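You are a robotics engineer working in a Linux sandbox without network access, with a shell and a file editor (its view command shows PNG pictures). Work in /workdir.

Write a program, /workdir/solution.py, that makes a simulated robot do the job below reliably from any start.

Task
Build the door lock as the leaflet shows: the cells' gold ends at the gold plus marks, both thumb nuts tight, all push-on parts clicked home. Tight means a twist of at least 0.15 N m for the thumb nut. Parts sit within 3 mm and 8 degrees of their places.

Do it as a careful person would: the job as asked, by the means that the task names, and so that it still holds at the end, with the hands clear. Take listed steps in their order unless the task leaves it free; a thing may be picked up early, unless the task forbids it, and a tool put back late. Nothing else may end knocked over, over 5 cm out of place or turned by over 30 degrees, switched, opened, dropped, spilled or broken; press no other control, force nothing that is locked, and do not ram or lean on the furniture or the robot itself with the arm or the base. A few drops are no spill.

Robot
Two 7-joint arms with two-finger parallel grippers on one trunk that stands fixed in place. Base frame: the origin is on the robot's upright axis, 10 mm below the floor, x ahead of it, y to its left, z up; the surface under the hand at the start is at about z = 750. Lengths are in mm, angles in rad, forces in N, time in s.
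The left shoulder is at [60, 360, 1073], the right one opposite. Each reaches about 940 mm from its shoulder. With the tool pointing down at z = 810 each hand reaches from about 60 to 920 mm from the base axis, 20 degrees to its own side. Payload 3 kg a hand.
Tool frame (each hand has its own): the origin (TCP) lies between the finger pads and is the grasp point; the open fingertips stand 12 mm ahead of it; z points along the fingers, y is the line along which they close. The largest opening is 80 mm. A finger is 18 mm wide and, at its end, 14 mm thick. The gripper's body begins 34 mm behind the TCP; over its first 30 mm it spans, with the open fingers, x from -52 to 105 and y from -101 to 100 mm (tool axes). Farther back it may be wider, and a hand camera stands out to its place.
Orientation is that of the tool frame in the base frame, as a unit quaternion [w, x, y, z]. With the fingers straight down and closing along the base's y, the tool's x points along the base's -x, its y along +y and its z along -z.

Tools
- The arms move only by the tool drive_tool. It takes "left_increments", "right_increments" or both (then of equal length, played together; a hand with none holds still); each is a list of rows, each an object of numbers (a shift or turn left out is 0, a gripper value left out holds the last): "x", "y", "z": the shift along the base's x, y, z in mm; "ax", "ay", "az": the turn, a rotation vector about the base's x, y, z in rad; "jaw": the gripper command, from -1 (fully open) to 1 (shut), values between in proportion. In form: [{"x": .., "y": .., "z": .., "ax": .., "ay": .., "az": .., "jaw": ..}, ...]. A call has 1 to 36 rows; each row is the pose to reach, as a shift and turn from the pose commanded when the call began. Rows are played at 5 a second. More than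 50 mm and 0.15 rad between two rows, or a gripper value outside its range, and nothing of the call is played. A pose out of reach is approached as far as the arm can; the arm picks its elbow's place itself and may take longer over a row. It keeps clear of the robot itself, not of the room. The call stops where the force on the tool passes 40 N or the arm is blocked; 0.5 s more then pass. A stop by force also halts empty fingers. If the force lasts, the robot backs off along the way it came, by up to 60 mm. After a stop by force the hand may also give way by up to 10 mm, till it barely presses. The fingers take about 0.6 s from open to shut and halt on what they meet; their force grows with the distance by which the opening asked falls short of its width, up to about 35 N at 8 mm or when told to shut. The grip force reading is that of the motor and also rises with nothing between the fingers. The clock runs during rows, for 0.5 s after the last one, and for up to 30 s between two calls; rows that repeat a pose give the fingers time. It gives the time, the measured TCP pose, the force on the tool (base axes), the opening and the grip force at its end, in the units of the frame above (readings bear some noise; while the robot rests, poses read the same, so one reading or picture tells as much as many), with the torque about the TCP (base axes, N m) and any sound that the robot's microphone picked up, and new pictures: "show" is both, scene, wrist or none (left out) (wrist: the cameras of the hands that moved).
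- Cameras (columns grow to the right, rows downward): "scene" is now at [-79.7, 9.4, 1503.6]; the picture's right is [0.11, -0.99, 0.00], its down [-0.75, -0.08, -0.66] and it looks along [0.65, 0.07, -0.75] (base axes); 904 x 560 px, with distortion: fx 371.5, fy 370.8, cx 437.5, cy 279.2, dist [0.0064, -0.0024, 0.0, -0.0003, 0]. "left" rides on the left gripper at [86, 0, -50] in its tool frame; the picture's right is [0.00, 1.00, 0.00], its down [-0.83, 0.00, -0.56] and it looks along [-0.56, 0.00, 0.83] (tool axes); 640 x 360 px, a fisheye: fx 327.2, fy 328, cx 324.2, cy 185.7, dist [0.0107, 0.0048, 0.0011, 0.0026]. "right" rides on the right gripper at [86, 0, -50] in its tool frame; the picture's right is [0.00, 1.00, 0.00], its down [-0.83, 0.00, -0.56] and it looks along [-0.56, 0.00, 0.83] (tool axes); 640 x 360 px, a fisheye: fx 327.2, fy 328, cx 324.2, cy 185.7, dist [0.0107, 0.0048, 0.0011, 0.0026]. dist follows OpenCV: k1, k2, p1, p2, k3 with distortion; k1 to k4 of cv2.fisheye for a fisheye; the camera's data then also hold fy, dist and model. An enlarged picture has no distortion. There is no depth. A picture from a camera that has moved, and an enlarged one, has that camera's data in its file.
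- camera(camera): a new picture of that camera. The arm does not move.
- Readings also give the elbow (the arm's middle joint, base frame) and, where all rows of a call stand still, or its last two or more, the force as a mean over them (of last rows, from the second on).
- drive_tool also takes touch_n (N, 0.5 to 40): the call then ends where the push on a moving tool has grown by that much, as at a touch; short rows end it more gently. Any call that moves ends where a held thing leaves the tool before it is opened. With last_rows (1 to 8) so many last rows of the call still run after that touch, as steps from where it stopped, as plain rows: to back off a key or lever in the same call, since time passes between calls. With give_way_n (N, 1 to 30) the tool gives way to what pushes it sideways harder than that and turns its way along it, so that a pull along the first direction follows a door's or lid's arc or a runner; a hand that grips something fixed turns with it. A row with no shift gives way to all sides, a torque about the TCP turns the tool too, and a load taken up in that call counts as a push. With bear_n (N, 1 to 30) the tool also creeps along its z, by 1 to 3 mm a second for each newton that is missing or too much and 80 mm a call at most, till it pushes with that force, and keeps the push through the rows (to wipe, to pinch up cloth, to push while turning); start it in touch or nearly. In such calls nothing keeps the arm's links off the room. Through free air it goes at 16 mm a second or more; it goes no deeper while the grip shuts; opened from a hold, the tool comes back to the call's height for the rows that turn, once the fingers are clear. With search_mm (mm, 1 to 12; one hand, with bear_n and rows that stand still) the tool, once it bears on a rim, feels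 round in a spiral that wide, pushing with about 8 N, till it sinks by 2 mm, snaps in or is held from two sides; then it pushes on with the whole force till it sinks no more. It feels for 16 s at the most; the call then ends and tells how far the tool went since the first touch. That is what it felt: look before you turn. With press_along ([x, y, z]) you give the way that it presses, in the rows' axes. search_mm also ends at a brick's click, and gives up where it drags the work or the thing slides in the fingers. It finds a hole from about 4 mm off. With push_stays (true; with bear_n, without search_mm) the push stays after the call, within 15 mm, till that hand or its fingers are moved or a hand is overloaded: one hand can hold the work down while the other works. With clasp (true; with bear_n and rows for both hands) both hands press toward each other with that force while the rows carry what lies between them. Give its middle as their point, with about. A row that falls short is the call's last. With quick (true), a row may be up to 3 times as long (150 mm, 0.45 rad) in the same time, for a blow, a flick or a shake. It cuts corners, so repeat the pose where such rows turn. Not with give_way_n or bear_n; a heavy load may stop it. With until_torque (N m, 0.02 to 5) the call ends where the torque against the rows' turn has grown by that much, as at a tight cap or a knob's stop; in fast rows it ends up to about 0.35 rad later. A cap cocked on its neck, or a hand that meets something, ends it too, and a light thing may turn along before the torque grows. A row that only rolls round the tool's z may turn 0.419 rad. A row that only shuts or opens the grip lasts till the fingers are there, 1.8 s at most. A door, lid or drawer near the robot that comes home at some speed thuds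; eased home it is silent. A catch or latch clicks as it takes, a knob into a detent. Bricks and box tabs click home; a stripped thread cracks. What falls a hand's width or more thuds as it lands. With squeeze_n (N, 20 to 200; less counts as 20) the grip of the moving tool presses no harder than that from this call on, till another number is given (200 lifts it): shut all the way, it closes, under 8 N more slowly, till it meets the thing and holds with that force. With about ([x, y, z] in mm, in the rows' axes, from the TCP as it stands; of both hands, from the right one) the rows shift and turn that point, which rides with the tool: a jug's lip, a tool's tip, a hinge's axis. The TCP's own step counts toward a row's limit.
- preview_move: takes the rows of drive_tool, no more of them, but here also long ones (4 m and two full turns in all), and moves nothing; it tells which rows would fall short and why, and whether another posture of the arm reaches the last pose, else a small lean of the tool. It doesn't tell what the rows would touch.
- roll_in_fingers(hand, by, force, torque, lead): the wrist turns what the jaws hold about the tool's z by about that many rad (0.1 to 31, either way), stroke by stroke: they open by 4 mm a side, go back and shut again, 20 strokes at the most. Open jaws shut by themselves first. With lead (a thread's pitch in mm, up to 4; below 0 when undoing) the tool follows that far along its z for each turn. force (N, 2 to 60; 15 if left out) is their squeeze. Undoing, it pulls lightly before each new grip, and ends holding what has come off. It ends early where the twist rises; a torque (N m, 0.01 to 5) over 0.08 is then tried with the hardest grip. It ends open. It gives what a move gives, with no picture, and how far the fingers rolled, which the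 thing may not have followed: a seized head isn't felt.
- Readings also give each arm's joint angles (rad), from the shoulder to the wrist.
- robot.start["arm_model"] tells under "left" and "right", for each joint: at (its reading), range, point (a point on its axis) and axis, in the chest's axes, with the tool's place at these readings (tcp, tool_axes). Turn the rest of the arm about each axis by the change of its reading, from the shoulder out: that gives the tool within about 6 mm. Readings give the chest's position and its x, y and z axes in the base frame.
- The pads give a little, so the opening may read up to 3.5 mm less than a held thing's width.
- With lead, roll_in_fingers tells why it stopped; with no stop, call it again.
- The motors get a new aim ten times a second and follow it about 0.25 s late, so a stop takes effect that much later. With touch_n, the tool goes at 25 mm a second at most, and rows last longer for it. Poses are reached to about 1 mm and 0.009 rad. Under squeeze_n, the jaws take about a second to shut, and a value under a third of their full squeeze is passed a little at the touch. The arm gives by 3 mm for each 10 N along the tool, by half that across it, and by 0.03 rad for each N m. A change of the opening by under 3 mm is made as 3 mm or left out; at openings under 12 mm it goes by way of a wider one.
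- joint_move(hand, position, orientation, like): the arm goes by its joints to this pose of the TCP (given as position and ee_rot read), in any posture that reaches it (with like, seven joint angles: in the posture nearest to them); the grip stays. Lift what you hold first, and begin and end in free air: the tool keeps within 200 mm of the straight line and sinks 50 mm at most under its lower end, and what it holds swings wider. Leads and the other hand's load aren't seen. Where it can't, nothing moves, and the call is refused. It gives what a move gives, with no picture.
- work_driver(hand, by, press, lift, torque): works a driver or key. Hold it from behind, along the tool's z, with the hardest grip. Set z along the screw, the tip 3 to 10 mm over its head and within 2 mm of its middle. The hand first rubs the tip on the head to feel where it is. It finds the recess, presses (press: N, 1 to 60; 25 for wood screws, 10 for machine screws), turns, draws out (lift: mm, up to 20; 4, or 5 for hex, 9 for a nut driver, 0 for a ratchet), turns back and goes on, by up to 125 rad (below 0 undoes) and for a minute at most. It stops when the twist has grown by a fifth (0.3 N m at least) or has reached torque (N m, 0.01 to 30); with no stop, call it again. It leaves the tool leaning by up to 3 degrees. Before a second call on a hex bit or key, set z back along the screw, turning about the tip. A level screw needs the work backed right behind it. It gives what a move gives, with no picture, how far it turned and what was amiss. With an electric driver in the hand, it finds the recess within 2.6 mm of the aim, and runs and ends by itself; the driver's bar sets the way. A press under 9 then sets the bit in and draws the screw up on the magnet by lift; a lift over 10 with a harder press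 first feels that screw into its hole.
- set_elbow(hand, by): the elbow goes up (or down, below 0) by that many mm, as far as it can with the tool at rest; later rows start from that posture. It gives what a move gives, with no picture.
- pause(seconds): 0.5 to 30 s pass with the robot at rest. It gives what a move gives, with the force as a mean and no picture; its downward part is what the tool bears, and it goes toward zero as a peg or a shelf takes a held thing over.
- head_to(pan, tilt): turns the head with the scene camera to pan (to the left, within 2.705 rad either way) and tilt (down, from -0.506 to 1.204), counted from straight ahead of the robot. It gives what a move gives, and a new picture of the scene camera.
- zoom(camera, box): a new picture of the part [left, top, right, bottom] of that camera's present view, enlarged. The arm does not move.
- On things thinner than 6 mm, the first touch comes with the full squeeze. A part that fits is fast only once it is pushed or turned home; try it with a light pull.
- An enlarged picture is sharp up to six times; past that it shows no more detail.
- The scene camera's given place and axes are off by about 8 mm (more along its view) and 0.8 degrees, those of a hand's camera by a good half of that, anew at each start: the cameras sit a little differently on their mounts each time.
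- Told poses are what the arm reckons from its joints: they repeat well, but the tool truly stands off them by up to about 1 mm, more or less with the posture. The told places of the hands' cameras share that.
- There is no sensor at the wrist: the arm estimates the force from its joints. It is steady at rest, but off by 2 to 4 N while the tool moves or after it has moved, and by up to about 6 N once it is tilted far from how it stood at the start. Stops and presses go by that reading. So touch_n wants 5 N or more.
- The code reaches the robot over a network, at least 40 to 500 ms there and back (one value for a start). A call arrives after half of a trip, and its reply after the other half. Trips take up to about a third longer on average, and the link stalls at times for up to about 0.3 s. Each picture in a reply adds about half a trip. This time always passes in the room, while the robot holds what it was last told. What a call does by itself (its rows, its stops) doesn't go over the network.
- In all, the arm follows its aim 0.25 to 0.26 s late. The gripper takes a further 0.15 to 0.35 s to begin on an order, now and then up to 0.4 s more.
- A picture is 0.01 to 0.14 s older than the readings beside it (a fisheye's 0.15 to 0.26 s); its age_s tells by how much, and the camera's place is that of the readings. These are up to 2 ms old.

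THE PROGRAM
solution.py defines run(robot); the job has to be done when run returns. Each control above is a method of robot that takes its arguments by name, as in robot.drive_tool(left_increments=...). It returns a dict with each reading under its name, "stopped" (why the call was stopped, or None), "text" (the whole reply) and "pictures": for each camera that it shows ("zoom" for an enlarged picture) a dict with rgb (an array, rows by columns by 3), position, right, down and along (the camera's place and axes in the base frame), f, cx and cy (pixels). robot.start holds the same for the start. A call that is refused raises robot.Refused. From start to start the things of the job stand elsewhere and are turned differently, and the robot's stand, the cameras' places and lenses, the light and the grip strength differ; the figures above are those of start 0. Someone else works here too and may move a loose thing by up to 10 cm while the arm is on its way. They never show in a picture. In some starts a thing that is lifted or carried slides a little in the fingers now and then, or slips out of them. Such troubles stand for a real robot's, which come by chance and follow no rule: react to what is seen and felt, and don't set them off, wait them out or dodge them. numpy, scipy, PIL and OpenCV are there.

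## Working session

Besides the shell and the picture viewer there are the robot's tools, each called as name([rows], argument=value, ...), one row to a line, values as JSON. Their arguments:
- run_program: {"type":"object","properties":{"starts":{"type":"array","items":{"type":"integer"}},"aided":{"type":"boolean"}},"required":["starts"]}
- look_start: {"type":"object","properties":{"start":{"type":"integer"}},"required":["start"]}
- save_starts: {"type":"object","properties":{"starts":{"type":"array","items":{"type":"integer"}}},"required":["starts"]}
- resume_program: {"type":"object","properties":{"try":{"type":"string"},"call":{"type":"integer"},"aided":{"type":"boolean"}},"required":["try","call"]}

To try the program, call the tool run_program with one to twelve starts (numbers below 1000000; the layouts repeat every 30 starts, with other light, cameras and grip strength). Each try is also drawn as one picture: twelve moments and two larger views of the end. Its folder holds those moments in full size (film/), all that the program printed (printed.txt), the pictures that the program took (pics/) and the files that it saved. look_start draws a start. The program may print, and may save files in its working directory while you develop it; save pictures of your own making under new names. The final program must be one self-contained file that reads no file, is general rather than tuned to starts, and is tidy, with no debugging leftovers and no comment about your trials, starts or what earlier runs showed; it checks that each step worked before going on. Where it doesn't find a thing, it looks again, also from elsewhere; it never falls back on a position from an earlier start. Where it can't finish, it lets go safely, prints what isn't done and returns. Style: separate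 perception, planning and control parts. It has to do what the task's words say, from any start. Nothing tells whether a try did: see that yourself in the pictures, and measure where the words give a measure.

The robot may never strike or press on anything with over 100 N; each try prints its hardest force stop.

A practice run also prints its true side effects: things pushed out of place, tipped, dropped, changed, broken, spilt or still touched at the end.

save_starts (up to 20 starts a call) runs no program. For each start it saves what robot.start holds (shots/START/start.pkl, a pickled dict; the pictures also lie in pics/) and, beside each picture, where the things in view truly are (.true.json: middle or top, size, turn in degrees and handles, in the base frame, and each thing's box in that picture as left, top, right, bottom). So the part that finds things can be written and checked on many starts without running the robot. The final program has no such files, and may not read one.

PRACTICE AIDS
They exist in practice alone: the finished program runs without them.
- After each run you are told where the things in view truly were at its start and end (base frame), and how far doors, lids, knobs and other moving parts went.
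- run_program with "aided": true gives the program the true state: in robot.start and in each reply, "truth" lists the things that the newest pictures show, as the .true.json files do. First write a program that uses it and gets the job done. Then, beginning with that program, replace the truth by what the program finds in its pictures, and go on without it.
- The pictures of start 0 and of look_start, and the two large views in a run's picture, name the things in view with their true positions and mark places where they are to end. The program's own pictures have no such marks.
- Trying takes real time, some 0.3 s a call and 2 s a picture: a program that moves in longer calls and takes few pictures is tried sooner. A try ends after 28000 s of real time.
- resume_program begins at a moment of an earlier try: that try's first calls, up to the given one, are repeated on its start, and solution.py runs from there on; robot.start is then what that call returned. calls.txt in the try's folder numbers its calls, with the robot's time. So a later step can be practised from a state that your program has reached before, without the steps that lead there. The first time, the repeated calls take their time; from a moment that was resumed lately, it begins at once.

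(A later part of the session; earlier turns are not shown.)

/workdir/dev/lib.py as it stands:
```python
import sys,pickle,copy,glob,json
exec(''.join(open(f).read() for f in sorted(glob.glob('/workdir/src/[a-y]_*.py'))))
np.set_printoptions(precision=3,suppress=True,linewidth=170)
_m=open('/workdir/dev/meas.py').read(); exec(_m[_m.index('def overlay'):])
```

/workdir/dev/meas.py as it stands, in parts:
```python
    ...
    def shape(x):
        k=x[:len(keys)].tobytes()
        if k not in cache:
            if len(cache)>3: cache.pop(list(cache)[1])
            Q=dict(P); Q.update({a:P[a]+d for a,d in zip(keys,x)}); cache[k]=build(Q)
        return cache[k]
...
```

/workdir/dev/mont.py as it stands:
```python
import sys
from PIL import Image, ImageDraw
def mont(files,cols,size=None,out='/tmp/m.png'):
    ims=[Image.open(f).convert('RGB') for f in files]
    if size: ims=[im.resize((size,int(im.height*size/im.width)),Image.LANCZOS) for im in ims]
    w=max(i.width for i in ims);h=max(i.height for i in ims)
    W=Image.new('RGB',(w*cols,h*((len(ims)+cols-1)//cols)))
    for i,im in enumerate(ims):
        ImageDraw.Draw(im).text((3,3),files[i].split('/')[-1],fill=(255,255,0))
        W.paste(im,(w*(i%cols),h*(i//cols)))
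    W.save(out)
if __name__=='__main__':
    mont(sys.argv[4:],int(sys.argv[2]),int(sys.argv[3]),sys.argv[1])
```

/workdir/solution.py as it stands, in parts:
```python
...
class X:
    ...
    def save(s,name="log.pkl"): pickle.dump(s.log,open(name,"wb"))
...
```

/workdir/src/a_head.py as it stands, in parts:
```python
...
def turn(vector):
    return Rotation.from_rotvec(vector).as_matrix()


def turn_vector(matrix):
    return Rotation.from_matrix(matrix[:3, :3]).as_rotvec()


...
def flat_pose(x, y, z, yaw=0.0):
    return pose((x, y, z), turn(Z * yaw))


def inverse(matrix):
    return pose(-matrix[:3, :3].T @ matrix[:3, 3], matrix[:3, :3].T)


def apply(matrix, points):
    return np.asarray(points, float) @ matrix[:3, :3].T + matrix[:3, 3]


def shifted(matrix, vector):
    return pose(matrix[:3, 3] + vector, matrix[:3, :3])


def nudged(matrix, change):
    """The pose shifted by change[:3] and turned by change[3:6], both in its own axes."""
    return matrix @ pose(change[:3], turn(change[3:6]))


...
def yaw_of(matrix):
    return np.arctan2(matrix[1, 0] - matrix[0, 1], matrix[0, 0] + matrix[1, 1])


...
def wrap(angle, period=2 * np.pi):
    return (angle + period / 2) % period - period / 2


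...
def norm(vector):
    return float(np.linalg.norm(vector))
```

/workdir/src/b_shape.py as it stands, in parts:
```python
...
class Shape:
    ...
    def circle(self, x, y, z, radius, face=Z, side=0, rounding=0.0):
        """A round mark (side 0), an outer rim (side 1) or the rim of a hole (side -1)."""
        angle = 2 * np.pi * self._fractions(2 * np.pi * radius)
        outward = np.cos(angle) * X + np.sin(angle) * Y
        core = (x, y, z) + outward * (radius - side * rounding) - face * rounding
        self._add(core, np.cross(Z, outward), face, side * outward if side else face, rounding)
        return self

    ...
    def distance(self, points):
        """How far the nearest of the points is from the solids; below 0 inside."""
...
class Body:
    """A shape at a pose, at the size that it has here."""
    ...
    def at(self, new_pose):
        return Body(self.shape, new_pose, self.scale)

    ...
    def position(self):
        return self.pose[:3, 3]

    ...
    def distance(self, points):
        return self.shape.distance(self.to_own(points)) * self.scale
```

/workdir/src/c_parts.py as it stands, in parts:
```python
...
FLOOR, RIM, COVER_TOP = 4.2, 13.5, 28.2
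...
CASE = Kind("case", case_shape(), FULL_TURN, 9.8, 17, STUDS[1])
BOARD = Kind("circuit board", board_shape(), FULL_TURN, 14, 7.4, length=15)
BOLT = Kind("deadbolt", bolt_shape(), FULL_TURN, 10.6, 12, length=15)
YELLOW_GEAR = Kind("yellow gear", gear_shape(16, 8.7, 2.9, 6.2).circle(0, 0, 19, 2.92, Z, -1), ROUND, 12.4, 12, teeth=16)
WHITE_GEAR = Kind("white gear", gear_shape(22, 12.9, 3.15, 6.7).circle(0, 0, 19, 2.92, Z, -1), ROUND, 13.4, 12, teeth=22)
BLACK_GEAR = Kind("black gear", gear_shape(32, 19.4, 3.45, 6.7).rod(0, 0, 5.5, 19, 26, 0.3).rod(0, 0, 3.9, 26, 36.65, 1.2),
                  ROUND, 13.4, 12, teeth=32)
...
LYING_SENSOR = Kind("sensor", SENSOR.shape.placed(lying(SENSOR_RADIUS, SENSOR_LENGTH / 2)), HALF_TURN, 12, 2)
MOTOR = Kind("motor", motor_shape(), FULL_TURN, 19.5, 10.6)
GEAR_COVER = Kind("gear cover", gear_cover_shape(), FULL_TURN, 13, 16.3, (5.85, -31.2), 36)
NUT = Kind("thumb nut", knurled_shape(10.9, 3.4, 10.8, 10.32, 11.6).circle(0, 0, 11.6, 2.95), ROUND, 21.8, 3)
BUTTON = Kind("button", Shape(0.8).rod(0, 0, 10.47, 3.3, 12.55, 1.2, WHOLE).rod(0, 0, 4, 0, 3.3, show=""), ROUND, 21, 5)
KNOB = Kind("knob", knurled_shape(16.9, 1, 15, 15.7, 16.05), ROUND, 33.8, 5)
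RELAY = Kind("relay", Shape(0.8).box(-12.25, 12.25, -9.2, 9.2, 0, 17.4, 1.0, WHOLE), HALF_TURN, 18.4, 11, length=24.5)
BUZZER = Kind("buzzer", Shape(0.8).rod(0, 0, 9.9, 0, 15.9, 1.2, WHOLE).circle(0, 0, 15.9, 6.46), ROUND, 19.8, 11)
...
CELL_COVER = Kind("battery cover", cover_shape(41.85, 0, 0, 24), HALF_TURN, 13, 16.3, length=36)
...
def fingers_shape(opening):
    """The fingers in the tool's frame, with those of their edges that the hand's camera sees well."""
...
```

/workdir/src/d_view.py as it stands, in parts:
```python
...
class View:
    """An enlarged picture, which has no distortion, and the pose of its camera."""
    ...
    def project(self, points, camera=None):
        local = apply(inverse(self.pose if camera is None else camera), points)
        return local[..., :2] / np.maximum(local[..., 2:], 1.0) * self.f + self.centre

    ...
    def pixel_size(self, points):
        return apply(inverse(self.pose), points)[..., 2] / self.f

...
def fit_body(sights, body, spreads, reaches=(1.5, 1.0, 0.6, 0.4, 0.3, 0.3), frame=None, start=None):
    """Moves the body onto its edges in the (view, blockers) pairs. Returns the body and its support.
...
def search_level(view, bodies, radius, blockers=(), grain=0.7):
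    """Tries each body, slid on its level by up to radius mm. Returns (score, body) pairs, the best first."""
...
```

```bash
cd /workdir && cat > dev/x1.py <<'E'
import pickle
np.set_printoptions(precision=2,suppress=True,linewidth=170)
DOWN = np.diag([-1.0, 1.0, -1.0])
def tool_pose(position, yaw, lean=(0, 0, 0)):
    return pose(position, turn(lean) @ turn(Z * yaw) @ DOWN)
def heading(tool): return yaw_of(tool[:3,:3]@DOWN)
def lean_of(tool):
    return turn_vector(tool[:3,:3]@DOWN@turn(-Z*heading(tool)))
LOG=[]
class Rig:
    def __init__(s,robot): s.robot=robot; s.reading=robot.start; s.n=0
    def call(s,control,**a):
        r=getattr(s.robot,control)(**a); s.n+=1
        if 'left_position' in r: s.reading=r
        else: print('no readings in',control)
        ex=[l for l in r["text"].split("\n") if not l.startswith(("left","right","chest","head","clock"))]
        if control!='zoom' and ex: print('   #',s.n,control,' | '.join(ex)[:330])
        return r
MODEL=pickle.load(open('/workdir/shots/0/start.pkl','rb'))
class Arm:
    def __init__(s,rig,name):
        s.rig,s.name=rig,name; s.error=np.zeros(6)
        s.side=1 if name=='left' else -1
        s.shoulder=np.array([60,360*s.side,1073.]); s.mid=-0.785*s.side
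        q=MODEL[name+"_ee_rot"]; T=pose(MODEL[name+"_position"],Rotation.from_quat([*q[1:],q[0]]).as_matrix())
        s.mount=inverse(T)@View(MODEL['pictures'][name]).told
    def read(s,k): return s.rig.reading[s.name+'_'+k]
    @property
    def pose(s):
        q=s.read("ee_rot"); return pose(s.read("position"),Rotation.from_quat([*q[1:],q[0]]).as_matrix())
    def twist(s,tool):
        d=tool[:2,3]-s.shoulder[:2]; az=np.arctan2(d[1],d[0])+s.mid
        return wrap(heading(tool)-az),az
    def drive(s,rows,opening=None,**k):
        rows=[dict(zip(("x","y","z","ax","ay","az"),map(float,r))) for r in rows]
        if opening is not None:
            for r in rows: r['jaw']=float(np.clip(1-opening/40,-1,1))
        return s.rig.call('drive_tool',**{s.name+'_increments':rows},**k)
    def glide(s,target,opening=None,step=40,hold=1,**k):
        start=s.pose; y0,y1=sum(s.twist(start)),sum(s.twist(target)); l0,l1=lean_of(start),lean_of(target)
        n=int(max(norm(target[:3,3]-start[:3,3])/step,(abs(y1-y0)+norm(l1-l0))/0.14))+1
        P=[tool_pose(start[:3,3]+t*(target[:3,3]-start[:3,3]),y0+t*(y1-y0),l0+t*(l1-l0)) for t in np.arange(1,n+1)/n]
        for i in range(0,n,20):
            C=P[i:i+20]+[P[-1]]*(hold if i+20>=n else 0)
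            r=s.drive([np.r_[p[:3,3]-start[:3,3],turn_vector(p[:3,:3]@start[:3,:3].T)] for p in C],opening,**k); start=C[-1]
            if r['stopped']: break
        return r
    def err(s,target):
        return np.r_[s.pose[:3,3]-target[:3,3],1000*turn_vector(s.pose[:3,:3]@target[:3,:3].T)]
    def travel(s,target,z,opening=None):
        p=s.pose
        if p[2,3]<z-3: s.glide(shifted(p,Z*(z-p[2,3])),step=25,hold=0)
        s.glide(shifted(target,Z*max(z-target[2,3],0)),opening)
    def fingers(s): return Body(fingers_shape(s.read('width')),s.pose)
    def look(s,points,tag='',pad=6):
        v=apply(inverse(nudged(s.pose@s.mount,s.error)),points); n=np.linalg.norm(v[:,:2],axis=1,keepdims=True)
        px=(324.2,185.7)+327.2*np.arctan2(n,v[:,2:])*v[:,:2]/n
        lo,hi=px.min(0),px.max(0); h=np.clip((hi-lo).max()/2+pad,45,179); c=np.clip((lo+hi)/2,h,(640-h,360-h))
        p=s.rig.call('zoom',camera=s.name,box=[float(b) for b in np.r_[c-h,c+h]])['pictures']['zoom']
        LOG.append(dict(tag=tag,hand=s.name,pic=p,pose=s.pose,width=s.read('width'),error=s.error.copy()))
        return View(p,s.error)
    def state(s,tag): print(tag,s.rig.reading['clock'],s.pose[:3,3],s.read('ft_force'),s.read('moment'),s.read('width'),s.read('grasp_force'))
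S=0.937; TAB=749.4
HINT=dict(bolt=(BOLT,708,407.4,1.321),board=(BOARD,525.1,429.2,.091),black=(BLACK_GEAR,806.5,175.7,0),white=(WHITE_GEAR,685.2,265.9,.082),yellow=(YELLOW_GEAR,789.4,269.2,.346),
 motor=(MOTOR,516.7,282.1,-2.035),sensor=(LYING_SENSOR,746.5,346.1,2.737),button=(BUTTON,701.5,-96.6,0),buzzer=(BUZZER,759.2,-364,0),knob=(KNOB,540.7,-398.6,0),nut=(NUT,523.8,-31.4,0),nut2=(NUT,404,-231,0),
 relay=(RELAY,581.8,-132.9,2.968),cover=(GEAR_COVER,787.9,-.4,-1.978),batcover=(CELL_COVER,808.6,-153.2,3.086))
SEAT=dict(board=(-12,36,7.6),bolt=(-75,36,FLOOR),yellow=(-3.55,-20.5,FLOOR),white=(-21.5,-2,FLOOR),black=(-58,-2,FLOOR),sensor=(-64.1,-42.2,FLOOR),motor=(-28,-40.75,FLOOR),
 cover=(-42.5,0,RIM),nut=(6,8,COVER_TOP),nut2=(-90,-43,COVER_TOP),button=(-12,36,COVER_TOP-3.3),knob=(-58,-2,COVER_TOP),relay=(80.1,33,FLOOR),buzzer=(41.9,32.6,FLOOR),batcover=(63,0,RIM))
class W: pass
def setup(robot):
    w=W(); w.rig=Rig(robot); w.L=Arm(w.rig,'left'); w.R=Arm(w.rig,'right')
    C=pickle.load(open('/workdir/dev/cal1.pkl','rb')); w.L.error=C['left']; w.R.error=C['right']
    w.case=Body(CASE.shape,flat_pose(572.9,104.8,TAB,np.radians(-65.66)),S); w.inside={}
    return w
def seat(w,name,yaw=0): return w.case.pose@flat_pose(*(np.array(SEAT[name])*S),yaw)
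def grip_in(kind,yaw,tips=None): return tool_pose((kind.hold[0]*S,kind.hold[1]*S,(kind.tips if tips is None else tips)*S+12),yaw)
LEVEL=(2,2,1,.002,.002,.03)
def pick(w,arm,name,gyaw,body=None,kind=None,lean=None):
    if body is None:
        kind,x,y,a=HINT[name]; body=Body(kind.shape,flat_pose(x,y,TAB,a),S)
    width=(kind.width if kind.symmetry==0 or abs(np.cos(gyaw))>.7 else kind.length)*S
    def target(body):
        T=body.pose@grip_in(kind,gyaw)
        if kind.symmetry==0: T=tool_pose(T[:3,3],np.arctan2(*(T[:2,3]-arm.shoulder[:2])[::-1]))
        if lean is not None: T=pose(T[:3,3]+Z*2,turn(lean)@T[:3,:3])
        return T
    T=target(body); print(name,'twist',arm.twist(T))
    arm.travel(shifted(T,Z*55),TAB+85,width+24); arm.glide(shifted(T,Z*55),width+24,hold=2)
    v=arm.look(body.corners,name+' above',15); s1=(v,[arm.fingers()])
    body=search_level(v,[body],6,s1[1])[0][1]
    body,sup=fit_body([s1],body,LEVEL); T=target(body)
    arm.glide(T,step=20); e=arm.err(T)
    s2=(arm.look(body.corners,name+' at',10),[arm.fingers()])
    b2,sup2=fit_body([s1,s2],body,LEVEL); print(' found',body.position,round(sup,2),b2.position,round(sup2,2),'arm err',e)
    arm.drive([np.zeros(6)],0); arm.state(' shut')
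    held=inverse(arm.pose)@b2.pose; hp=apply(held,np.array([*kind.hold,kind.tips])*S); held[1,3]-=hp[1]
    arm.glide(shifted(arm.pose,Z*(TAB+48-b2.position[2])),step=20)
    return kind,held
def in_hand(arm,kind,held,tag):
    b=Body(kind.shape,arm.pose@held,S); s=(arm.look(b.corners,tag+' held'),[arm.fingers()])
    b,sup=fit_body([s],b,(1,.3,.3,.01,.02,.02),frame=arm.pose)
    new=inverse(arm.pose)@b.pose; print(' held change',new[:3,3]-held[:3,3],turn_vector(new[:3,:3]@held[:3,:3].T)*1000,round(sup,2)); return new
def see_case(w,arm,around,extra=()):
    pts=around+np.array(list(product((-70,70),(-70,70),(0,))))
    s=(arm.look(pts,'case'),[arm.fingers(),*extra,*w.inside.values()])
    c,sup=fit_body([s],w.case,(2,2,2,.003,.003,.01)); print(' case change',c.position-w.case.position,turn_vector(c.pose[:3,:3]@w.case.pose[:3,:3].T)*1000,round(sup,2))
    move=c.pose@inverse(w.case.pose); w.case=c
    for k in w.inside: w.inside[k]=w.inside[k].at(move@w.inside[k].pose)
def place(w,arm,name,kind,held,tyaw=None,above=14,syaw=0,force=28,release=True):
    def target(held):
        P=seat(w,name,syaw)
        if kind.symmetry==0:
            T=P@inverse(held); P=P@flat_pose(0,0,0,yaw_of(w.case.pose)+tyaw-heading(T))
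        return P@inverse(held)
    T=target(held); print(name,'place twist',arm.twist(T))
    top=max(TAB+48-seat(w,name)[2,3],30)
    arm.travel(shifted(T,Z*top),arm.pose[2,3])
    held=in_hand(arm,kind,held,name)
    see_case(w,arm,seat(w,name)[:3,3],[Body(kind.shape,arm.pose@held,S)])
    T=target(held); print(' lean',lean_of(T)*1000)
    arm.glide(shifted(T,Z*(above+5)),step=15); print(' err',arm.err(shifted(T,Z*(above+5))))
    arm.glide(shifted(T,Z*above),step=15); print(' err',arm.err(shifted(T,Z*above))); arm.state(' before')
    arm.drive([np.r_[0,0,-i,0,0,0] for i in np.arange(1,above+5,1.0)],touch_n=7); print(' touch err',arm.err(T)); arm.state(' touch')
    for f in ((12,20,force) if force else ()):
        arm.drive([np.zeros(6)]*6,bear_n=f); print(' bear',f,arm.err(T)); arm.state(' bear')
    if not release: return T
    arm.drive([np.zeros(6)],arm.read('width')+6); arm.state(' open')
    arm.glide(shifted(T,Z*45),step=20)
    check(w,arm,name,kind,T@held)
def check(w,arm,name,kind,P):
    b=Body(kind.shape,P,S); b0=inverse(w.case.pose)@P
    see_case(w,arm,P[:3,3],[b]); b=b.at(w.case.pose@b0)
    s=(arm.look(b.corners,name+' seated',10),[arm.fingers(),w.case,*w.inside.values()])
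    b,sup=fit_body([s],b,(2,2,2,.03,.03,.05)); r=inverse(w.case.pose)@b.pose
    print(' SEATED',name,r[:3,3]/S,'vs',SEAT.get(name),turn_vector(r),round(sup,2)); w.inside[name]=b
def done(w): pickle.dump(LOG,open('log.pkl','wb')); pickle.dump((w.case.pose,{k:b.pose for k,b in w.inside.items()}),open('state.pkl','wb'))
E
cat > dev/e7.py <<'E'
def run(robot):
    w=setup(robot); L,R=w.L,w.R
    try:
        R.glide(tool_pose((420,-500,1120),0))
        k,h=pick(w,L,'board',0); place(w,L,'board',k,h,above=10)
        k,h=pick(w,L,'bolt',0); place(w,L,'bolt',k,h)
        k,h=pick(w,L,'yellow',0); place(w,L,'yellow',k,h,tyaw=np.pi/2*1.3)
    finally: done(w)
E
cat > dev/mk.sh <<'E'
#!/bin/bash
cd /workdir; cat src/a_head.py src/b_shape.py src/c_parts.py src/d_view.py dev/x1.py dev/$1.py > solution.py
E
chmod +x dev/mk.sh; dev/mk.sh e7; python -c "import solution"
```

```text
(no output)
```

run_program(starts=[0])

```text
start 0: the program ran to its end; ended at 91 s after 63 calls; force stops 0; side effects: none; picture: runs/011_start0/film.png
truly, at the start (base frame, mm): door lock case middle [573.0, 105.0, 768.0], turned -66.0 degrees; steel deadbolt middle [707.0, 404.0, 759.0], turned 76.0 degrees; black spindle gear middle [807.0, 176.0, 767.0], turned 141.0 degrees; white drive gear middle [685.0, 266.0, 758.0], turned -77.0 degrees; yellow worm gear middle [790.0, 269.0, 758.0], turned -149.0 degrees; green circuit board middle [526.0, 430.0, 755.0], turned 6.0 degrees; gear cover middle [788.0, 0.0, 761.0], turned -114.0 degrees; penlight cell middle [678.0, -182.0, 760.0], turned -92.0 degrees; penlight cell middle [677.0, -214.0, 760.0], turned -92.0 degrees; penlight cell middle [676.0, -246.0, 760.0], turned -92.0 degrees; penlight cell middle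 [675.0, -278.0, 760.0], turned -92.0 degrees; small motor middle [514.0, 277.0, 757.0], turned -116.0 degrees; red heat sensor middle [747.0, 346.0, 755.0], turned -23.0 degrees; thumb nut middle [524.0, -30.0, 755.0], turned 90.0 degrees; thumb nut middle [404.0, -231.0, 755.0], turned -156.0 degrees; bronze knob middle [541.0, -398.0, 757.0], turned -139.0 degrees
truly, at the end (base frame, mm): door lock case middle [574.0, 105.0, 768.0], turned -66.0 degrees; steel deadbolt middle [574.0, 187.0, 763.0], turned -66.0 degrees; black spindle gear middle [807.0, 176.0, 767.0], turned 141.0 degrees; white drive gear middle [685.0, 266.0, 758.0], turned -77.0 degrees; yellow worm gear middle [555.0, 100.0, 763.0], turned -92.0 degrees; green circuit board middle [600.0, 130.0, 764.0], turned -66.0 degrees; gear cover middle [788.0, 0.0, 761.0], turned -114.0 degrees; penlight cell middle [678.0, -182.0, 760.0], turned -92.0 degrees; penlight cell middle [677.0, -214.0, 760.0], turned -92.0 degrees; penlight cell middle [676.0, -246.0, 760.0], turned -92.0 degrees; penlight cell middle [675.0, -278.0, 760.0], turned -92.0 degrees; small motor middle [514.0, 277.0, 757.0], turned -116.0 degrees; red heat sensor middle [747.0, 346.0, 755.0], turned -23.0 degrees; thumb nut middle [524.0, -30.0, 755.0], turned 90.0 degrees; thumb nut middle [404.0, -231.0, 755.0], turned -156.0 degrees; bronze knob middle [541.0, -398.0, 757.0], turned -139.0 degrees
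he row's line, as far along as the tool got
 touch err [-0.3   0.28  0.06 -2.44  1.29  3.03]
 touch 52.3 [574.6 182.  777. ] [-0.3, -1.1, -0.3] [0.07, -0.08, -0.11] 10.6 35.3
 bear 12 [-0.2   0.28  0.06 -3.52 -0.39  3.03]
 bear 54.4 [574.7 182.  777. ] [-4.6, 0.6, 10.9] [0.13, -0.01, -0.03] 10.6 35.0
 bear 20 [-0.1   0.28 -0.04 -1.84 -1.47  3.02]
 bear 56.2 [574.8 182.  776.9] [-7.3, 1.7, 18.1] [0.1, -0.03, -0.09] 10.6 34.8
 bear 28 [ 0.2  -0.12 -0.64 -4.01 -4.83  3.02]
 bear 58.0 [575.1 181.6 776.3] [-10.1, 2.9, 25.4] [-0.04, 0.03, -0.09] 10.6 35.5
 open 60.2 [575.7 182.  776.4] [-1.2, 0.0, 1.0] [-0.04, 0.02, -0.15] 16.6 0.0
no readings in zoom
 case change [-0.22  0.65  0.15] [-0.29 -0.85 -0.45] 0.66
no readings in zoom
 SEATED bolt [-74.01  36.71   4.32] vs (-75, 36, 4.2) [ 0.   -0.01  0.  ] 0.99
yellow twist (np.float64(0.7850000000000001), np.float64(-0.9088487509180545))
no readings in zoom
no readings in zoom
 found [788.85 269.56 749.55] 0.88 [789.3  269.45 748.85] 0.88 arm err [ 0.75 -0.26 -0.49 -3.99  0.25  3.36]
 shut 70.1 [789.5 269.2 772.6] [-0.4, -1.4, 0.6] [0.28, -0.02, 0.11] 10.2 35.1
yellow place twist (np.float64(2.162598051709578), np.float64(-1.2687233543801437))
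no readings in zoom
 held change [-0.2   0.11 -0.04] [-6.74  2.66  9.44] 0.93
no readings in zoom
 case change [ 0.74 -0.1   0.19] [ 0.04 -0.81  1.26] 0.75
 lean [-4.41 -6.26 -0.  ]
 err [ 0.14  0.43 -0.4   1.75  7.19 -1.83]
 err [ 0.24 -0.47  0.3   0.74  0.05 -1.81]
 before 76.8 [554.6  99.8 791.9] [-0.3, -1.3, -0.1] [0.25, 0.0, -0.07] 10.2 34.7
   # 56 drive_tool stopped in row 18 (left hand): the force on the tool changed by as much as was asked; the commanded pose now lies on the row's line, as far along as the tool got
 touch err [-0.26  0.23  0.    0.74  0.05 -1.81]
 touch 81.2 [554.1 100.5 777.6] [0.1, -1.6, -0.3] [0.34, 0.1, -0.04] 10.2 34.2
 bear 12 [-0.16  0.03  0.    3.4  -0.89 -1.8 ]
 bear 83.0 [554.2 100.3 777.6] [-4.6, 0.8, 13.0] [0.32, 0.15, -0.08] 10.2 34.8
 bear 20 [-0.06  0.03  0.    1.6  -1.75 -1.81]
 bear 84.9 [554.3 100.3 777.6] [-6.9, 2.5, 19.6] [0.36, 0.23, -0.07] 10.2 35.1
 bear 28 [ 0.14  0.03  0.    1.6  -1.75 -1.81]
 bear 86.7 [554.5 100.3 777.6] [-9.8, 3.9, 27.0] [0.4, 0.26, -0.08] 10.2 35.0
 open 88.9 [554.3 100.3 777.5] [-0.6, -0.6, 0.4] [0.09, -0.14, -0.05] 16.3 0.1
no readings in zoom
 case change [-0.11 -0.2  -0.1 ] [-0.21  0.45 -0.05] 0.73
no readings in zoom
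 SEATED yellow [ -3.82 -20.47   4.22] vs (-3.55, -20.5, 4.2) [ 0.   -0.01  2.48] 0.88
```

```bash
cd /workdir && grep -v "no readings" runs/011_start0/printed.txt | cut -c1-200 | head -42; head -20 runs/011_start0/calls.txt | cut -c1-150; python dev/mont.py /tmp/a.png 4 400 $(ls runs/011_start0/pics/*zoom.png | head -12)
```

```text
board twist (np.float64(0.7282983247343973), np.float64(-0.6372983247343973))
 found [525.83 429.91 749.07] 0.8 [525.99 429.79 748.88] 0.74 arm err [ 0.17 -0.5  -0.01 -2.35  4.15  3.73]
 shut 9.7 [525.9 429.4 768. ] [0.0, -0.5, 0.3] [0.15, 0.09, -0.16] 10.9 34.9
board place twist (np.float64(0.05353094903050781), np.float64(-1.1898178448600314))
 held change [ 0.05 -0.49  0.1 ] [ 6.06 -4.07 -8.04] 0.91
 case change [-0.32  0.47  0.44] [-0.12  2.7  -0.61] 0.79
 lean [ 9.64  2.56 -0.  ]
 err [-0.73  0.15  0.09 -3.63  3.09 -2.73]
 err [ 0.47  0.95 -0.51  2.03 -2.97  6.13]
 before 16.6 [599.6 130.5 785.6] [-0.4, -1.5, -0.4] [0.04, -0.07, -0.16] 10.9 34.7
   # 14 drive_tool stopped in row 14 (left hand): the force on the tool changed by as much as was asked; the commanded pose now lies on the row's line, as far along as the tool got
 touch err [ 0.47  0.45  0.49 -0.74 -3.57  6.13]
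 touch 19.9 [599.6 130.  776.6] [-1.0, -1.1, -0.2] [0.19, -0.08, -0.02] 10.9 34.7
 bear 12 [ 0.57  0.45  0.39 -0.74 -3.55  3.37]
 bear 21.9 [599.7 130.  776.5] [-5.6, 1.4, 11.2] [0.26, 0.02, -0.12] 10.9 34.9
 bear 20 [ 0.67  0.35  0.39  0.93 -4.64  4.44]
 bear 23.7 [599.8 129.9 776.5] [-9.0, 3.1, 20.1] [0.21, 0.05, -0.1] 10.9 35.3
 bear 28 [ 0.87  0.05 -0.51 -2.91 -6.92  4.43]
 bear 25.6 [600.  129.6 775.6] [-10.5, 2.5, 27.0] [0.03, 0.1, -0.25] 10.9 35.3
 open 27.6 [600.2 129.4 775.5] [0.0, -0.8, -0.5] [0.12, 0.12, -0.09] 17.0 0.0
 case change [ 0.19 -0.39  0.34] [-0.93  1.26 -0.77] 0.77
 SEATED board [-11.8   36.91   7.89] vs (-12, 36, 7.6) [ 0.01 -0.02  0.  ] 0.86
bolt twist (np.float64(2.0329818980254935), np.float64(-0.711981898025493))
 found [708.08 408.47 748.91] 0.92 [707.96 408.38 748.98] 0.91 arm err [ 0.03  0.43  0.04  2.72 -0.26 -5.51]
 shut 39.4 [708.1 408.9 772.4] [-1.0, -1.3, -0.1] [0.19, -0.07, 0.02] 10.6 35.0
bolt place twist (np.float64(-0.03866345103180269), np.float64(-1.1172277469965852))
 held change [ 0.03  0.22 -0.  ] [-2.38 -6.53  9.95] 0.9
 case change [-0.07 -0.33 -0.64] [ 1.84  1.45 -0.34] 0.73
 lean [ 4.52  9.27 -0.  ]
 err [-0.5  -0.42 -0.24  3.15 -4.71 -5.9 ]
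 err [-0.5  -0.22 -0.14  1.41  3.57  3.01]
 before 48.0 [574.4 181.5 790.8] [-1.1, -0.6, -0.6] [0.19, 0.04, -0.04] 10.6 35.1
   # 35 drive_tool stopped in row 18 (left hand): the force on the tool changed by as much as was asked; the commanded pose now lies on the row's line, as far along as the tool got
 touch err [-0.3   0.28  0.06 -2.44  1.29  3.03]
 touch 52.3 [574.6 182.  777. ] [-0.3, -1.1, -0.3] [0.07, -0.08, -0.11] 10.6 35.3
 bear 12 [-0.2   0.28  0.06 -3.52 -0.39  3.03]
 bear 54.4 [574.7 182.  777. ] [-4.6, 0.6, 10.9] [0.13, -0.01, -0.03] 10.6 35.0
 bear 20 [-0.1   0.28 -0.04 -1.84 -1.47  3.02]
 bear 56.2 [574.8 182.  776.9] [-7.3, 1.7, 18.1] [0.1, -0.03, -0.09] 10.6 34.8
 bear 28 [ 0.2  -0.12 -0.64 -4.01 -4.83  3.02]
 bear 58.0 [575.1 181.6 776.3] [-10.1, 2.9, 25.4] [-0.04, 0.03, -0.09] 10.6 35.5
 open 60.2 [575.7 182.  776.4] [-1.2, 0.0, 1.0] [-0.04, 0.02, -0.15] 16.6 0.0
1 3.2 s drive_tool
2 5.2 s drive_tool
3 6.4 s drive_tool
4 6.5 s zoom
5 8.1 s drive_tool
6 8.2 s zoom
7 9.7 s drive_tool
8 11.2 s drive_tool
9 13.8 s drive_tool
10 13.9 s zoom
11 14.2 s zoom
12 15.5 s drive_tool
13 16.6 s drive_tool
14 19.9 s drive_tool
15 21.9 s drive_tool
16 23.7 s drive_tool
17 25.6 s drive_tool
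18 27.6 s drive_tool
19 29.1 s drive_tool
20 29.2 s zoom
```

View /tmp/a.png

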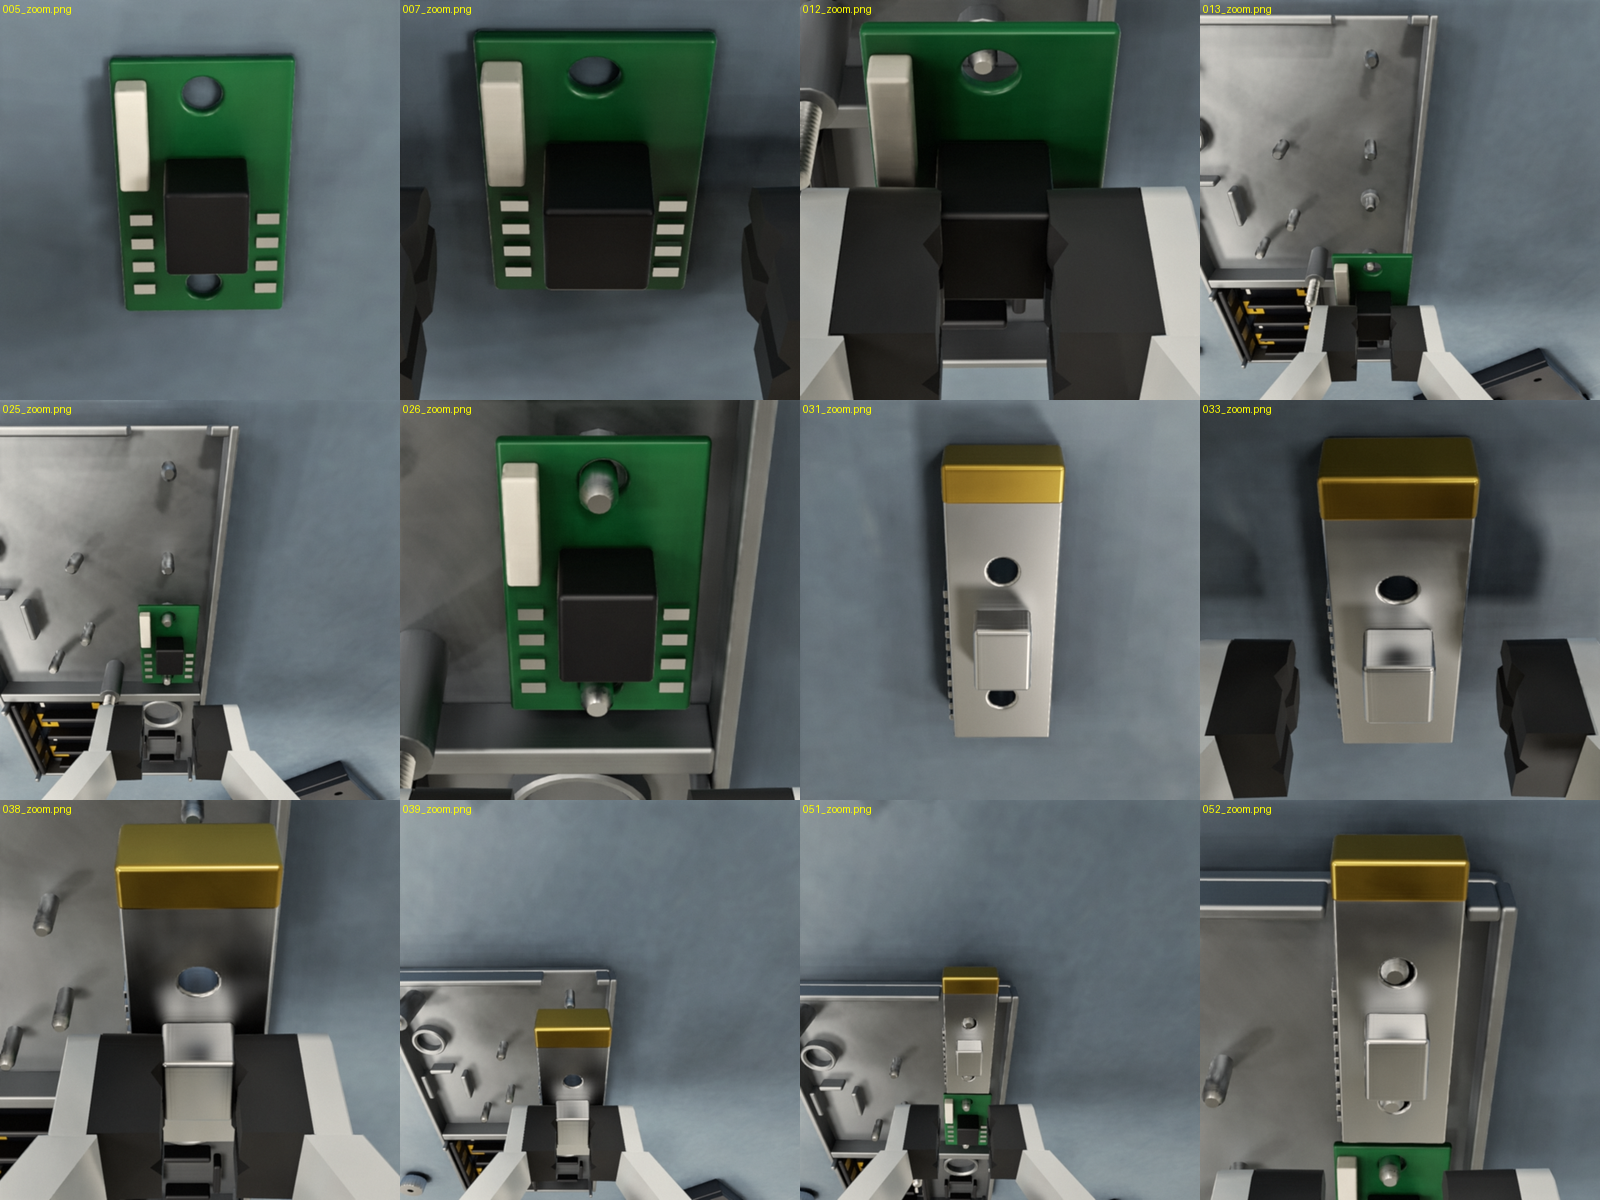

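```bash
cd /workdir
export OMP_NUM_THREADS=1; cat > /tmp/f.py <<'E'
exec(open('/workdir/dev/lib.py').read())
L=pickle.load(open('runs/006_start0/log.pkl','rb')); C=pickle.load(open('dev/cal1.pkl','rb')); ims=[]
for e in L:
    if e['tag']!='sensor': continue
    v=View(e['pic'],C['left']); c=np.array([746.5,346.1,755]); p=v.project(c); q=v.project(c+12*np.array([np.cos(-.4),np.sin(-.4),0])); im=v.rgb.copy()
    cv2.circle(im,tuple(q.astype(int)),3,(255,255,0),-1); h=int(16/v.pixel_size(c))
    ims.append(cv2.resize(cv2.getRectSubPix(im,(2*h,2*h),tuple(map(float,p))),(400,400),interpolation=cv2.INTER_CUBIC))
im=cv2.imread('runs/004_start0/pics/007_zoom.png')[::-1,::-1,::-1]
ims.append(cv2.resize(im[285:345,200:260],(400,400),interpolation=cv2.INTER_CUBIC)); ims.append(cv2.resize(im[330:450,150:270],(400,400),interpolation=cv2.INTER_CUBIC))
save(ims,3)
E
python /tmp/f.py
```

```text
(no output)
```

View /tmp/a.png

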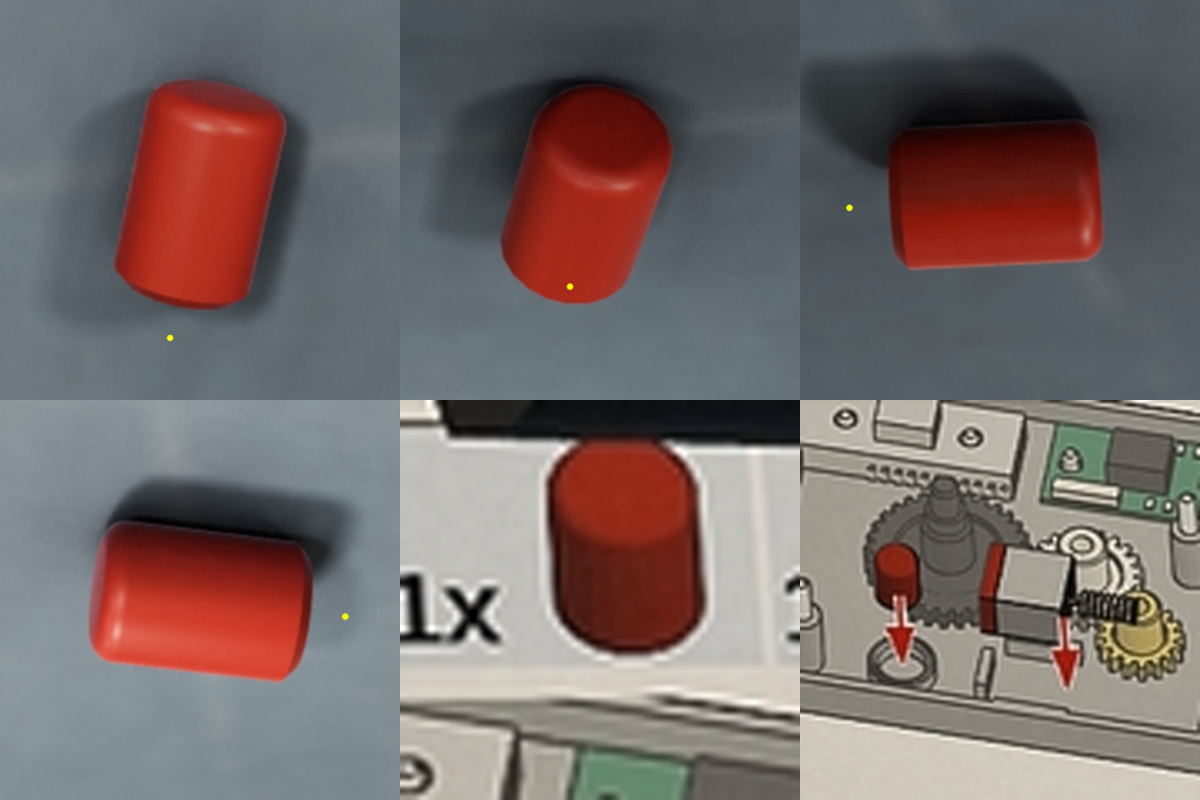

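```bash
cd /workdir && export OMP_NUM_THREADS=1 && sed -i "s/        else: print('no readings in',control)\n//" dev/x1.py && python - <<'E'
s=open('dev/x1.py').read()
s=s.replace("        else: print('no readings in',control)\n","")
s=s.replace("def done(w)",'''def finger_points(opening):
    pts=[]
    for z in (12,6,0,-8,-16,-26):
        out=14.2+0.27*(12-z); half=8.8+0.04*(12-z)
        for x in np.linspace(-half,half,7):
            for y in np.linspace(0,out,7): pts+= [(x,opening/2+y,z),(x,-opening/2-y,z)]
    return np.array(pts)
def clearance(T,opening,bodies):
    P=apply(T,finger_points(opening)); return min(b.distance(P) for b in bodies)
def restore(w,run):
    c,ins=pickle.load(open(f'/workdir/runs/{run}/state.pkl','rb')); w.case=w.case.at(c)
    KN={k:v[0] for k,v in HINT.items()}; KN['sensor']=SENSOR
    for k,p in ins.items(): w.inside[k]=Body(KN.get(k,CELL).shape,p,S)
def done(w)''')
open('dev/x1.py','w').write(s)
E
cat > /tmp/f.py <<'E'
exec(open('/workdir/dev/lib.py').read()); exec(open('/workdir/dev/x1.py').read())
case=Body(CASE.shape,np.eye(4),S); B=[case]
KN={k:v[0] for k,v in HINT.items()}; KN['sensor']=SENSOR
for n in "board bolt yellow white black sensor motor cover nut nut2 button knob relay buzzer batcover".split():
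    k=KN[n]; P=flat_pose(*(np.array(SEAT[n])*S))
    ys=np.radians(np.arange(0,180,15)) if k.symmetry==0 else [0]+[np.pi/2]*(k.length>0)
    print(n,np.round([clearance(P@grip_in(k,y),(k.width if k.symmetry==0 or y==0 else k.length)*S+4,B) for y in ys],1)); B.append(Body(k.shape,P,S))
E
python /tmp/f.py
```

```text
board [1.4 0.4]
bolt [ 2.5 -0.2]
yellow [-1.5  0.8 -0.2 -0.2 -0.2  1.4  2.5  2.5  2.5 -0.7 -0.6 -0.5]
white [ 2.1 -2.7 -4.9 -4.1 -4.8 -2.2 -2.2 -1.3 -1.4 -1.9  2.3  2.3]
black [2.8 1.7 1.8 3.1 3.5 2.7 3.8 2.7 3.5 3.1 1.8 1.7]
sensor [ 1.3  1.3  1.3  1.3 -0.8 -3.3 -3.3 -3.3 -2.1  1.3  1.3  1.3]
motor [1.2]
cover [6.3 6.2]
nut [2.9 2.9 2.9 2.9 2.9 2.9 2.9 2.9 2.9 2.9 2.9 2.9]
nut2 [2.9 2.9 2.9 2.9 2.9 2.9 2.9 2.9 2.9 2.9 2.9 2.9]
button [-2.3 -3.3 -3.3 -3.3 -3.3  1.6  1.6  1.6  1.6  1.6  1.6  1.6]
knob [-4.7 -4.7 -4.7 -4.7 -2.4  4.   4.7  4.7  4.6  4.5  4.4 -0.1]
relay [0.2 1.6]
buzzer [ 0.2 -0.9 -1.  -5.1 -6.1 -6.1 -6.1 -6.1 -6.1 -5.1 -1.   0.2]
batcover [7.7 7.3]
```

```bash
cd /workdir && cat > dev/e8.py <<'E'
def stand(w,L):
    kind,x,y,a=HINT['sensor']; body=Body(kind.shape,flat_pose(x,y,TAB,a),S)
    # small lean, camera on the bottom end's side: view direction = +x of the sensor; here first bring it near
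    k,h=pick(w,L,'sensor',np.pi)
    P=flat_pose(450,420,TAB,0.15); T=P@inverse(h); print('twist',L.twist(T))
    if abs(L.twist(T)[0])>2.6: print('bad'); return
    L.travel(shifted(T,Z*8),L.pose[2,3]); L.glide(shifted(T,Z*6),step=15)
    L.drive([np.r_[0,0,-i,0,0,0] for i in np.arange(1,10,1.0)],touch_n=6); print(L.err(T))
    L.drive([np.zeros(6)],30); L.glide(shifted(T,Z*55),step=20)
    body=Body(kind.shape,P,S); s=(L.look(body.corners,'lying',15),[L.fingers()])
    body=search_level(s[0],[body],6,s[1])[0][1]; body,sup=fit_body([s],body,LEVEL); print(body.position,yaw_of(body.pose),sup)
    th,ph=np.radians(25),np.radians(56)
    R=turn(Y*th)@DOWN       # camera side (-x of the part) down
    if R[2,0]>0: R=turn(-Y*th)@DOWN
    low=R@np.array([8.8,0,12.3]); G=pose(np.array([-1.5,0,1.2])-low,R); print('grip',G)
    T=body.pose@G
    L.glide(shifted(T,Z*40),30); L.glide(shifted(T,Z*6),step=15); L.glide(T,step=5,touch_n=6); L.state('tilted'); print(L.err(T))
    L.look(body.corners,'tilt',30); w.rig.call('zoom',camera='scene',box=[200,200,400,325])
    L.drive([np.zeros(6)],0); L.state('shut'); h=inverse(L.pose)@body.pose
    L.glide(shifted(L.pose,Z*60),step=20); h=in_hand(L,kind,h,'lying')
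    U=flat_pose(450,420,TAB,yaw_of(body.pose))@pose((0,0,0),turn(-Y*(th+ph))); 
    b=Body(kind.shape,U,S); U=shifted(U,Z*(TAB-apply(U,[-8.7*S,0,6*S])[2]+0.8))
    T=U@inverse(h); print('place',T,lean_of(T),L.twist(T))
    L.glide(shifted(T,Z*50)); L.glide(shifted(T,Z*6),step=15); L.state('pre')
    L.drive([np.r_[0,0,-i,0,0,0] for i in np.arange(1,10,1.0)],touch_n=6); print(L.err(T))
    w.rig.call('zoom',camera='scene',box=[200,200,400,325]); L.look(apply(U,kind.shape.corners*S),'standing',30)
    L.drive([np.zeros(6)],L.read('width')+5); L.drive([np.zeros(6)],30); L.look(apply(U,kind.shape.corners*S),'standing',30)
    L.glide(shifted(T,Z*50),step=15)
    p=apply(U,[-8.7*S,0,6*S]); return Body(SENSOR.shape,flat_pose(p[0],p[1],TAB),S)
def run(robot):
    w=setup(robot); L,R=w.L,w.R; restore(w,'011_start0')
    try:
        k,h=pick(w,L,'white',0); place(w,L,'white',k,h,tyaw=np.radians(-15),force=0)
        k,h=pick(w,L,'black',0); place(w,L,'black',k,h,tyaw=np.radians(90),force=0)
        b=stand(w,L)
        k,h=pick(w,L,'sensor',0,b,SENSOR); place(w,L,'sensor',k,h,tyaw=np.radians(10),above=7)
        k,h=pick(w,L,'motor',0); place(w,L,'motor',k,h,above=11)
    finally: done(w)
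E
dev/mk.sh e8; python -c "import solution"
```

```text
(no output)
```

resume_program(try="011_start0", call=63)

```text
start 0: the program ran to its end; ended at 229 s after 109 calls; force stops 0; side effects: none; picture: runs/012_start0/film.png
truly, at the start (base frame, mm): door lock case middle [573.0, 105.0, 768.0], turned -66.0 degrees; steel deadbolt middle [707.0, 404.0, 759.0], turned 76.0 degrees; black spindle gear middle [807.0, 176.0, 767.0], turned 141.0 degrees; white drive gear middle [685.0, 266.0, 758.0], turned -77.0 degrees; yellow worm gear middle [790.0, 269.0, 758.0], turned -149.0 degrees; green circuit board middle [526.0, 430.0, 755.0], turned 6.0 degrees; gear cover middle [788.0, 0.0, 761.0], turned -114.0 degrees; penlight cell middle [678.0, -182.0, 760.0], turned -92.0 degrees; penlight cell middle [677.0, -214.0, 760.0], turned -92.0 degrees; penlight cell middle [676.0, -246.0, 760.0], turned -92.0 degrees; penlight cell middle [675.0, -278.0, 760.0], turned -92.0 degrees; small motor middle [514.0, 277.0, 757.0], turned -116.0 degrees; red heat sensor middle [747.0, 346.0, 755.0], turned -23.0 degrees; thumb nut middle [524.0, -30.0, 755.0], turned 90.0 degrees; thumb nut middle [404.0, -231.0, 755.0], turned -156.0 degrees; bronze knob middle [541.0, -398.0, 757.0], turned -139.0 degrees
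truly, at the end (base frame, mm): door lock case middle [571.0, 105.0, 768.0], turned -66.0 degrees; steel deadbolt middle [571.0, 187.0, 763.0], turned -66.0 degrees; black spindle gear middle [547.0, 153.0, 772.0], turned 179.0 degrees; white drive gear middle [561.0, 123.0, 763.0], turned -149.0 degrees; yellow worm gear middle [552.0, 100.0, 763.0], turned -93.0 degrees; green circuit board middle [597.0, 129.0, 764.0], turned -66.0 degrees; gear cover middle [788.0, 0.0, 761.0], turned -114.0 degrees; penlight cell middle [678.0, -182.0, 760.0], turned -92.0 degrees; penlight cell middle [677.0, -214.0, 760.0], turned -92.0 degrees; penlight cell middle [676.0, -246.0, 760.0], turned -92.0 degrees; penlight cell middle [675.0, -278.0, 760.0], turned -92.0 degrees; small motor middle [528.0, 106.0, 762.0], turned -66.0 degrees; red heat sensor middle [451.0, 419.0, 755.0], turned -82.0 degrees; thumb nut middle [524.0, -30.0, 755.0], turned 90.0 degrees; thumb nut middle [404.0, -231.0, 755.0], turned -156.0 degrees; bronze knob middle [541.0, -398.0, 757.0], turned -139.0 degrees
81 drive_tool stopped in row 11 (left hand): the force on the tool changed by as much as was asked; the commanded pose now lies on the row's line, as far along as the tool got
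 touch err [-0.52 -0.44 -1.27  3.24  1.07  0.79]
 touch 192.3 [511.8 143.  775.4] [-0.1, 0.6, 1.2] [0.12, 0.01, 0.16] 0.0 27.5
 bear 12 [-0.22 -0.44 -2.17  0.63  4.7  -0.97]
 bear 194.1 [512.1 143.  774.5] [-3.6, 2.8, 13.3] [0.09, 0.18, 0.12] 0.0 27.4
 bear 20 [-0.22 -0.44 -2.57 -1.14  5.64 -0.96]
 bear 195.9 [512.1 143.  774.1] [-5.9, 3.8, 20.2] [0.1, 0.27, 0.11] 0.0 26.9
 bear 28 [-0.62 -0.44 -2.97 -3.85  4.8  -3.66]
 bear 197.8 [511.7 143.  773.7] [-8.8, 4.8, 27.9] [0.14, 0.38, 0.08] 0.0 27.1
 open 200.5 [512.2 143.5 775. ] [-1.2, -0.5, 0.5] [0.09, -0.18, -0.15] 6.1 0.0
 case change [ 0.33 -0.   -0.28] [ 1.64 -0.84  0.88] 0.6
 SEATED sensor [-63.55 -42.47   4.35] vs (-64.1, -42.2, 4.2) [-0.   -0.    0.03] 0.47
motor twist (np.float64(-1.081054456405253), np.float64(-0.9539455435947468))
 found [516.84 283.05 749.77] 0.9 [516.58 282.74 749.09] 0.9 arm err [-0.74 -0.15 -0.3   4.05  4.93  1.76]
 shut 210.1 [516.1 283.1 771.4] [0.8, -0.9, -0.3] [0.32, 0.12, 0.08] 17.6 35.2
motor place twist (np.float64(0.12045352528869291), np.float64(-1.2703633732246216))
 held change [ 0.46 -0.1  -0.04] [0.87 7.41 3.08] 0.92
 case change [-0.03  0.1   0.34] [-0.26 -0.04 -1.14] 0.73
 lean [-5.82  4.52  0.  ]
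 err [-0.34  0.2   0.17  3.55 -0.67  2.98]
 err [ 0.76 -0.5   0.27 -4.74 -2.45  3.01]
 before 216.5 [528.5 112.8 787.5] [0.1, -0.3, -0.6] [-0.12, 0.12, 0.02] 17.6 34.9
   # 102 drive_tool stopped in row 14 (left hand): the force on the tool changed by as much as was asked; the commanded pose now lies on the row's line, as far along as the tool got
 touch err [ 0.76 -0.4   1.27 -3.65 -0.77  3.  ]
 touch 219.9 [528.5 112.9 777.5] [-0.7, -0.5, 1.9] [0.08, -0.03, -0.17] 17.6 35.2
 bear 12 [ 0.96 -0.5   0.97 -1.98 -1.86  0.23]
 bear 221.8 [528.7 112.8 777.2] [-3.4, -1.4, 10.6] [0.17, 0.03, -0.12] 17.6 34.4
   # 104 drive_tool heard: snap
 bear 20 [ 0.36 -0.8  -0.63 -4.14 -5.21  3.01]
 bear 223.6 [528.1 112.5 775.6] [-6.5, 3.1, 19.3] [0.09, 0.13, 0.14] 17.6 34.9
 bear 28 [ 0.56 -0.9  -1.43 -5.83 -4.13  0.25]
 bear 225.4 [528.3 112.4 774.8] [-9.0, 2.2, 27.2] [0.15, 0.13, 0.11] 17.6 35.0
 open 227.5 [528.5 112.5 775.2] [0.1, -1.5, 0.6] [0.29, -0.1, -0.07] 23.4 0.1
 case change [-0.85  0.3   0.02] [ 2.4  -1.48 -1.85] 0.56
 SEATED motor [-27.75 -41.05   4.2 ] vs (-28, -40.75, 4.2) [-0.    0.   -0.07] 0.59
```

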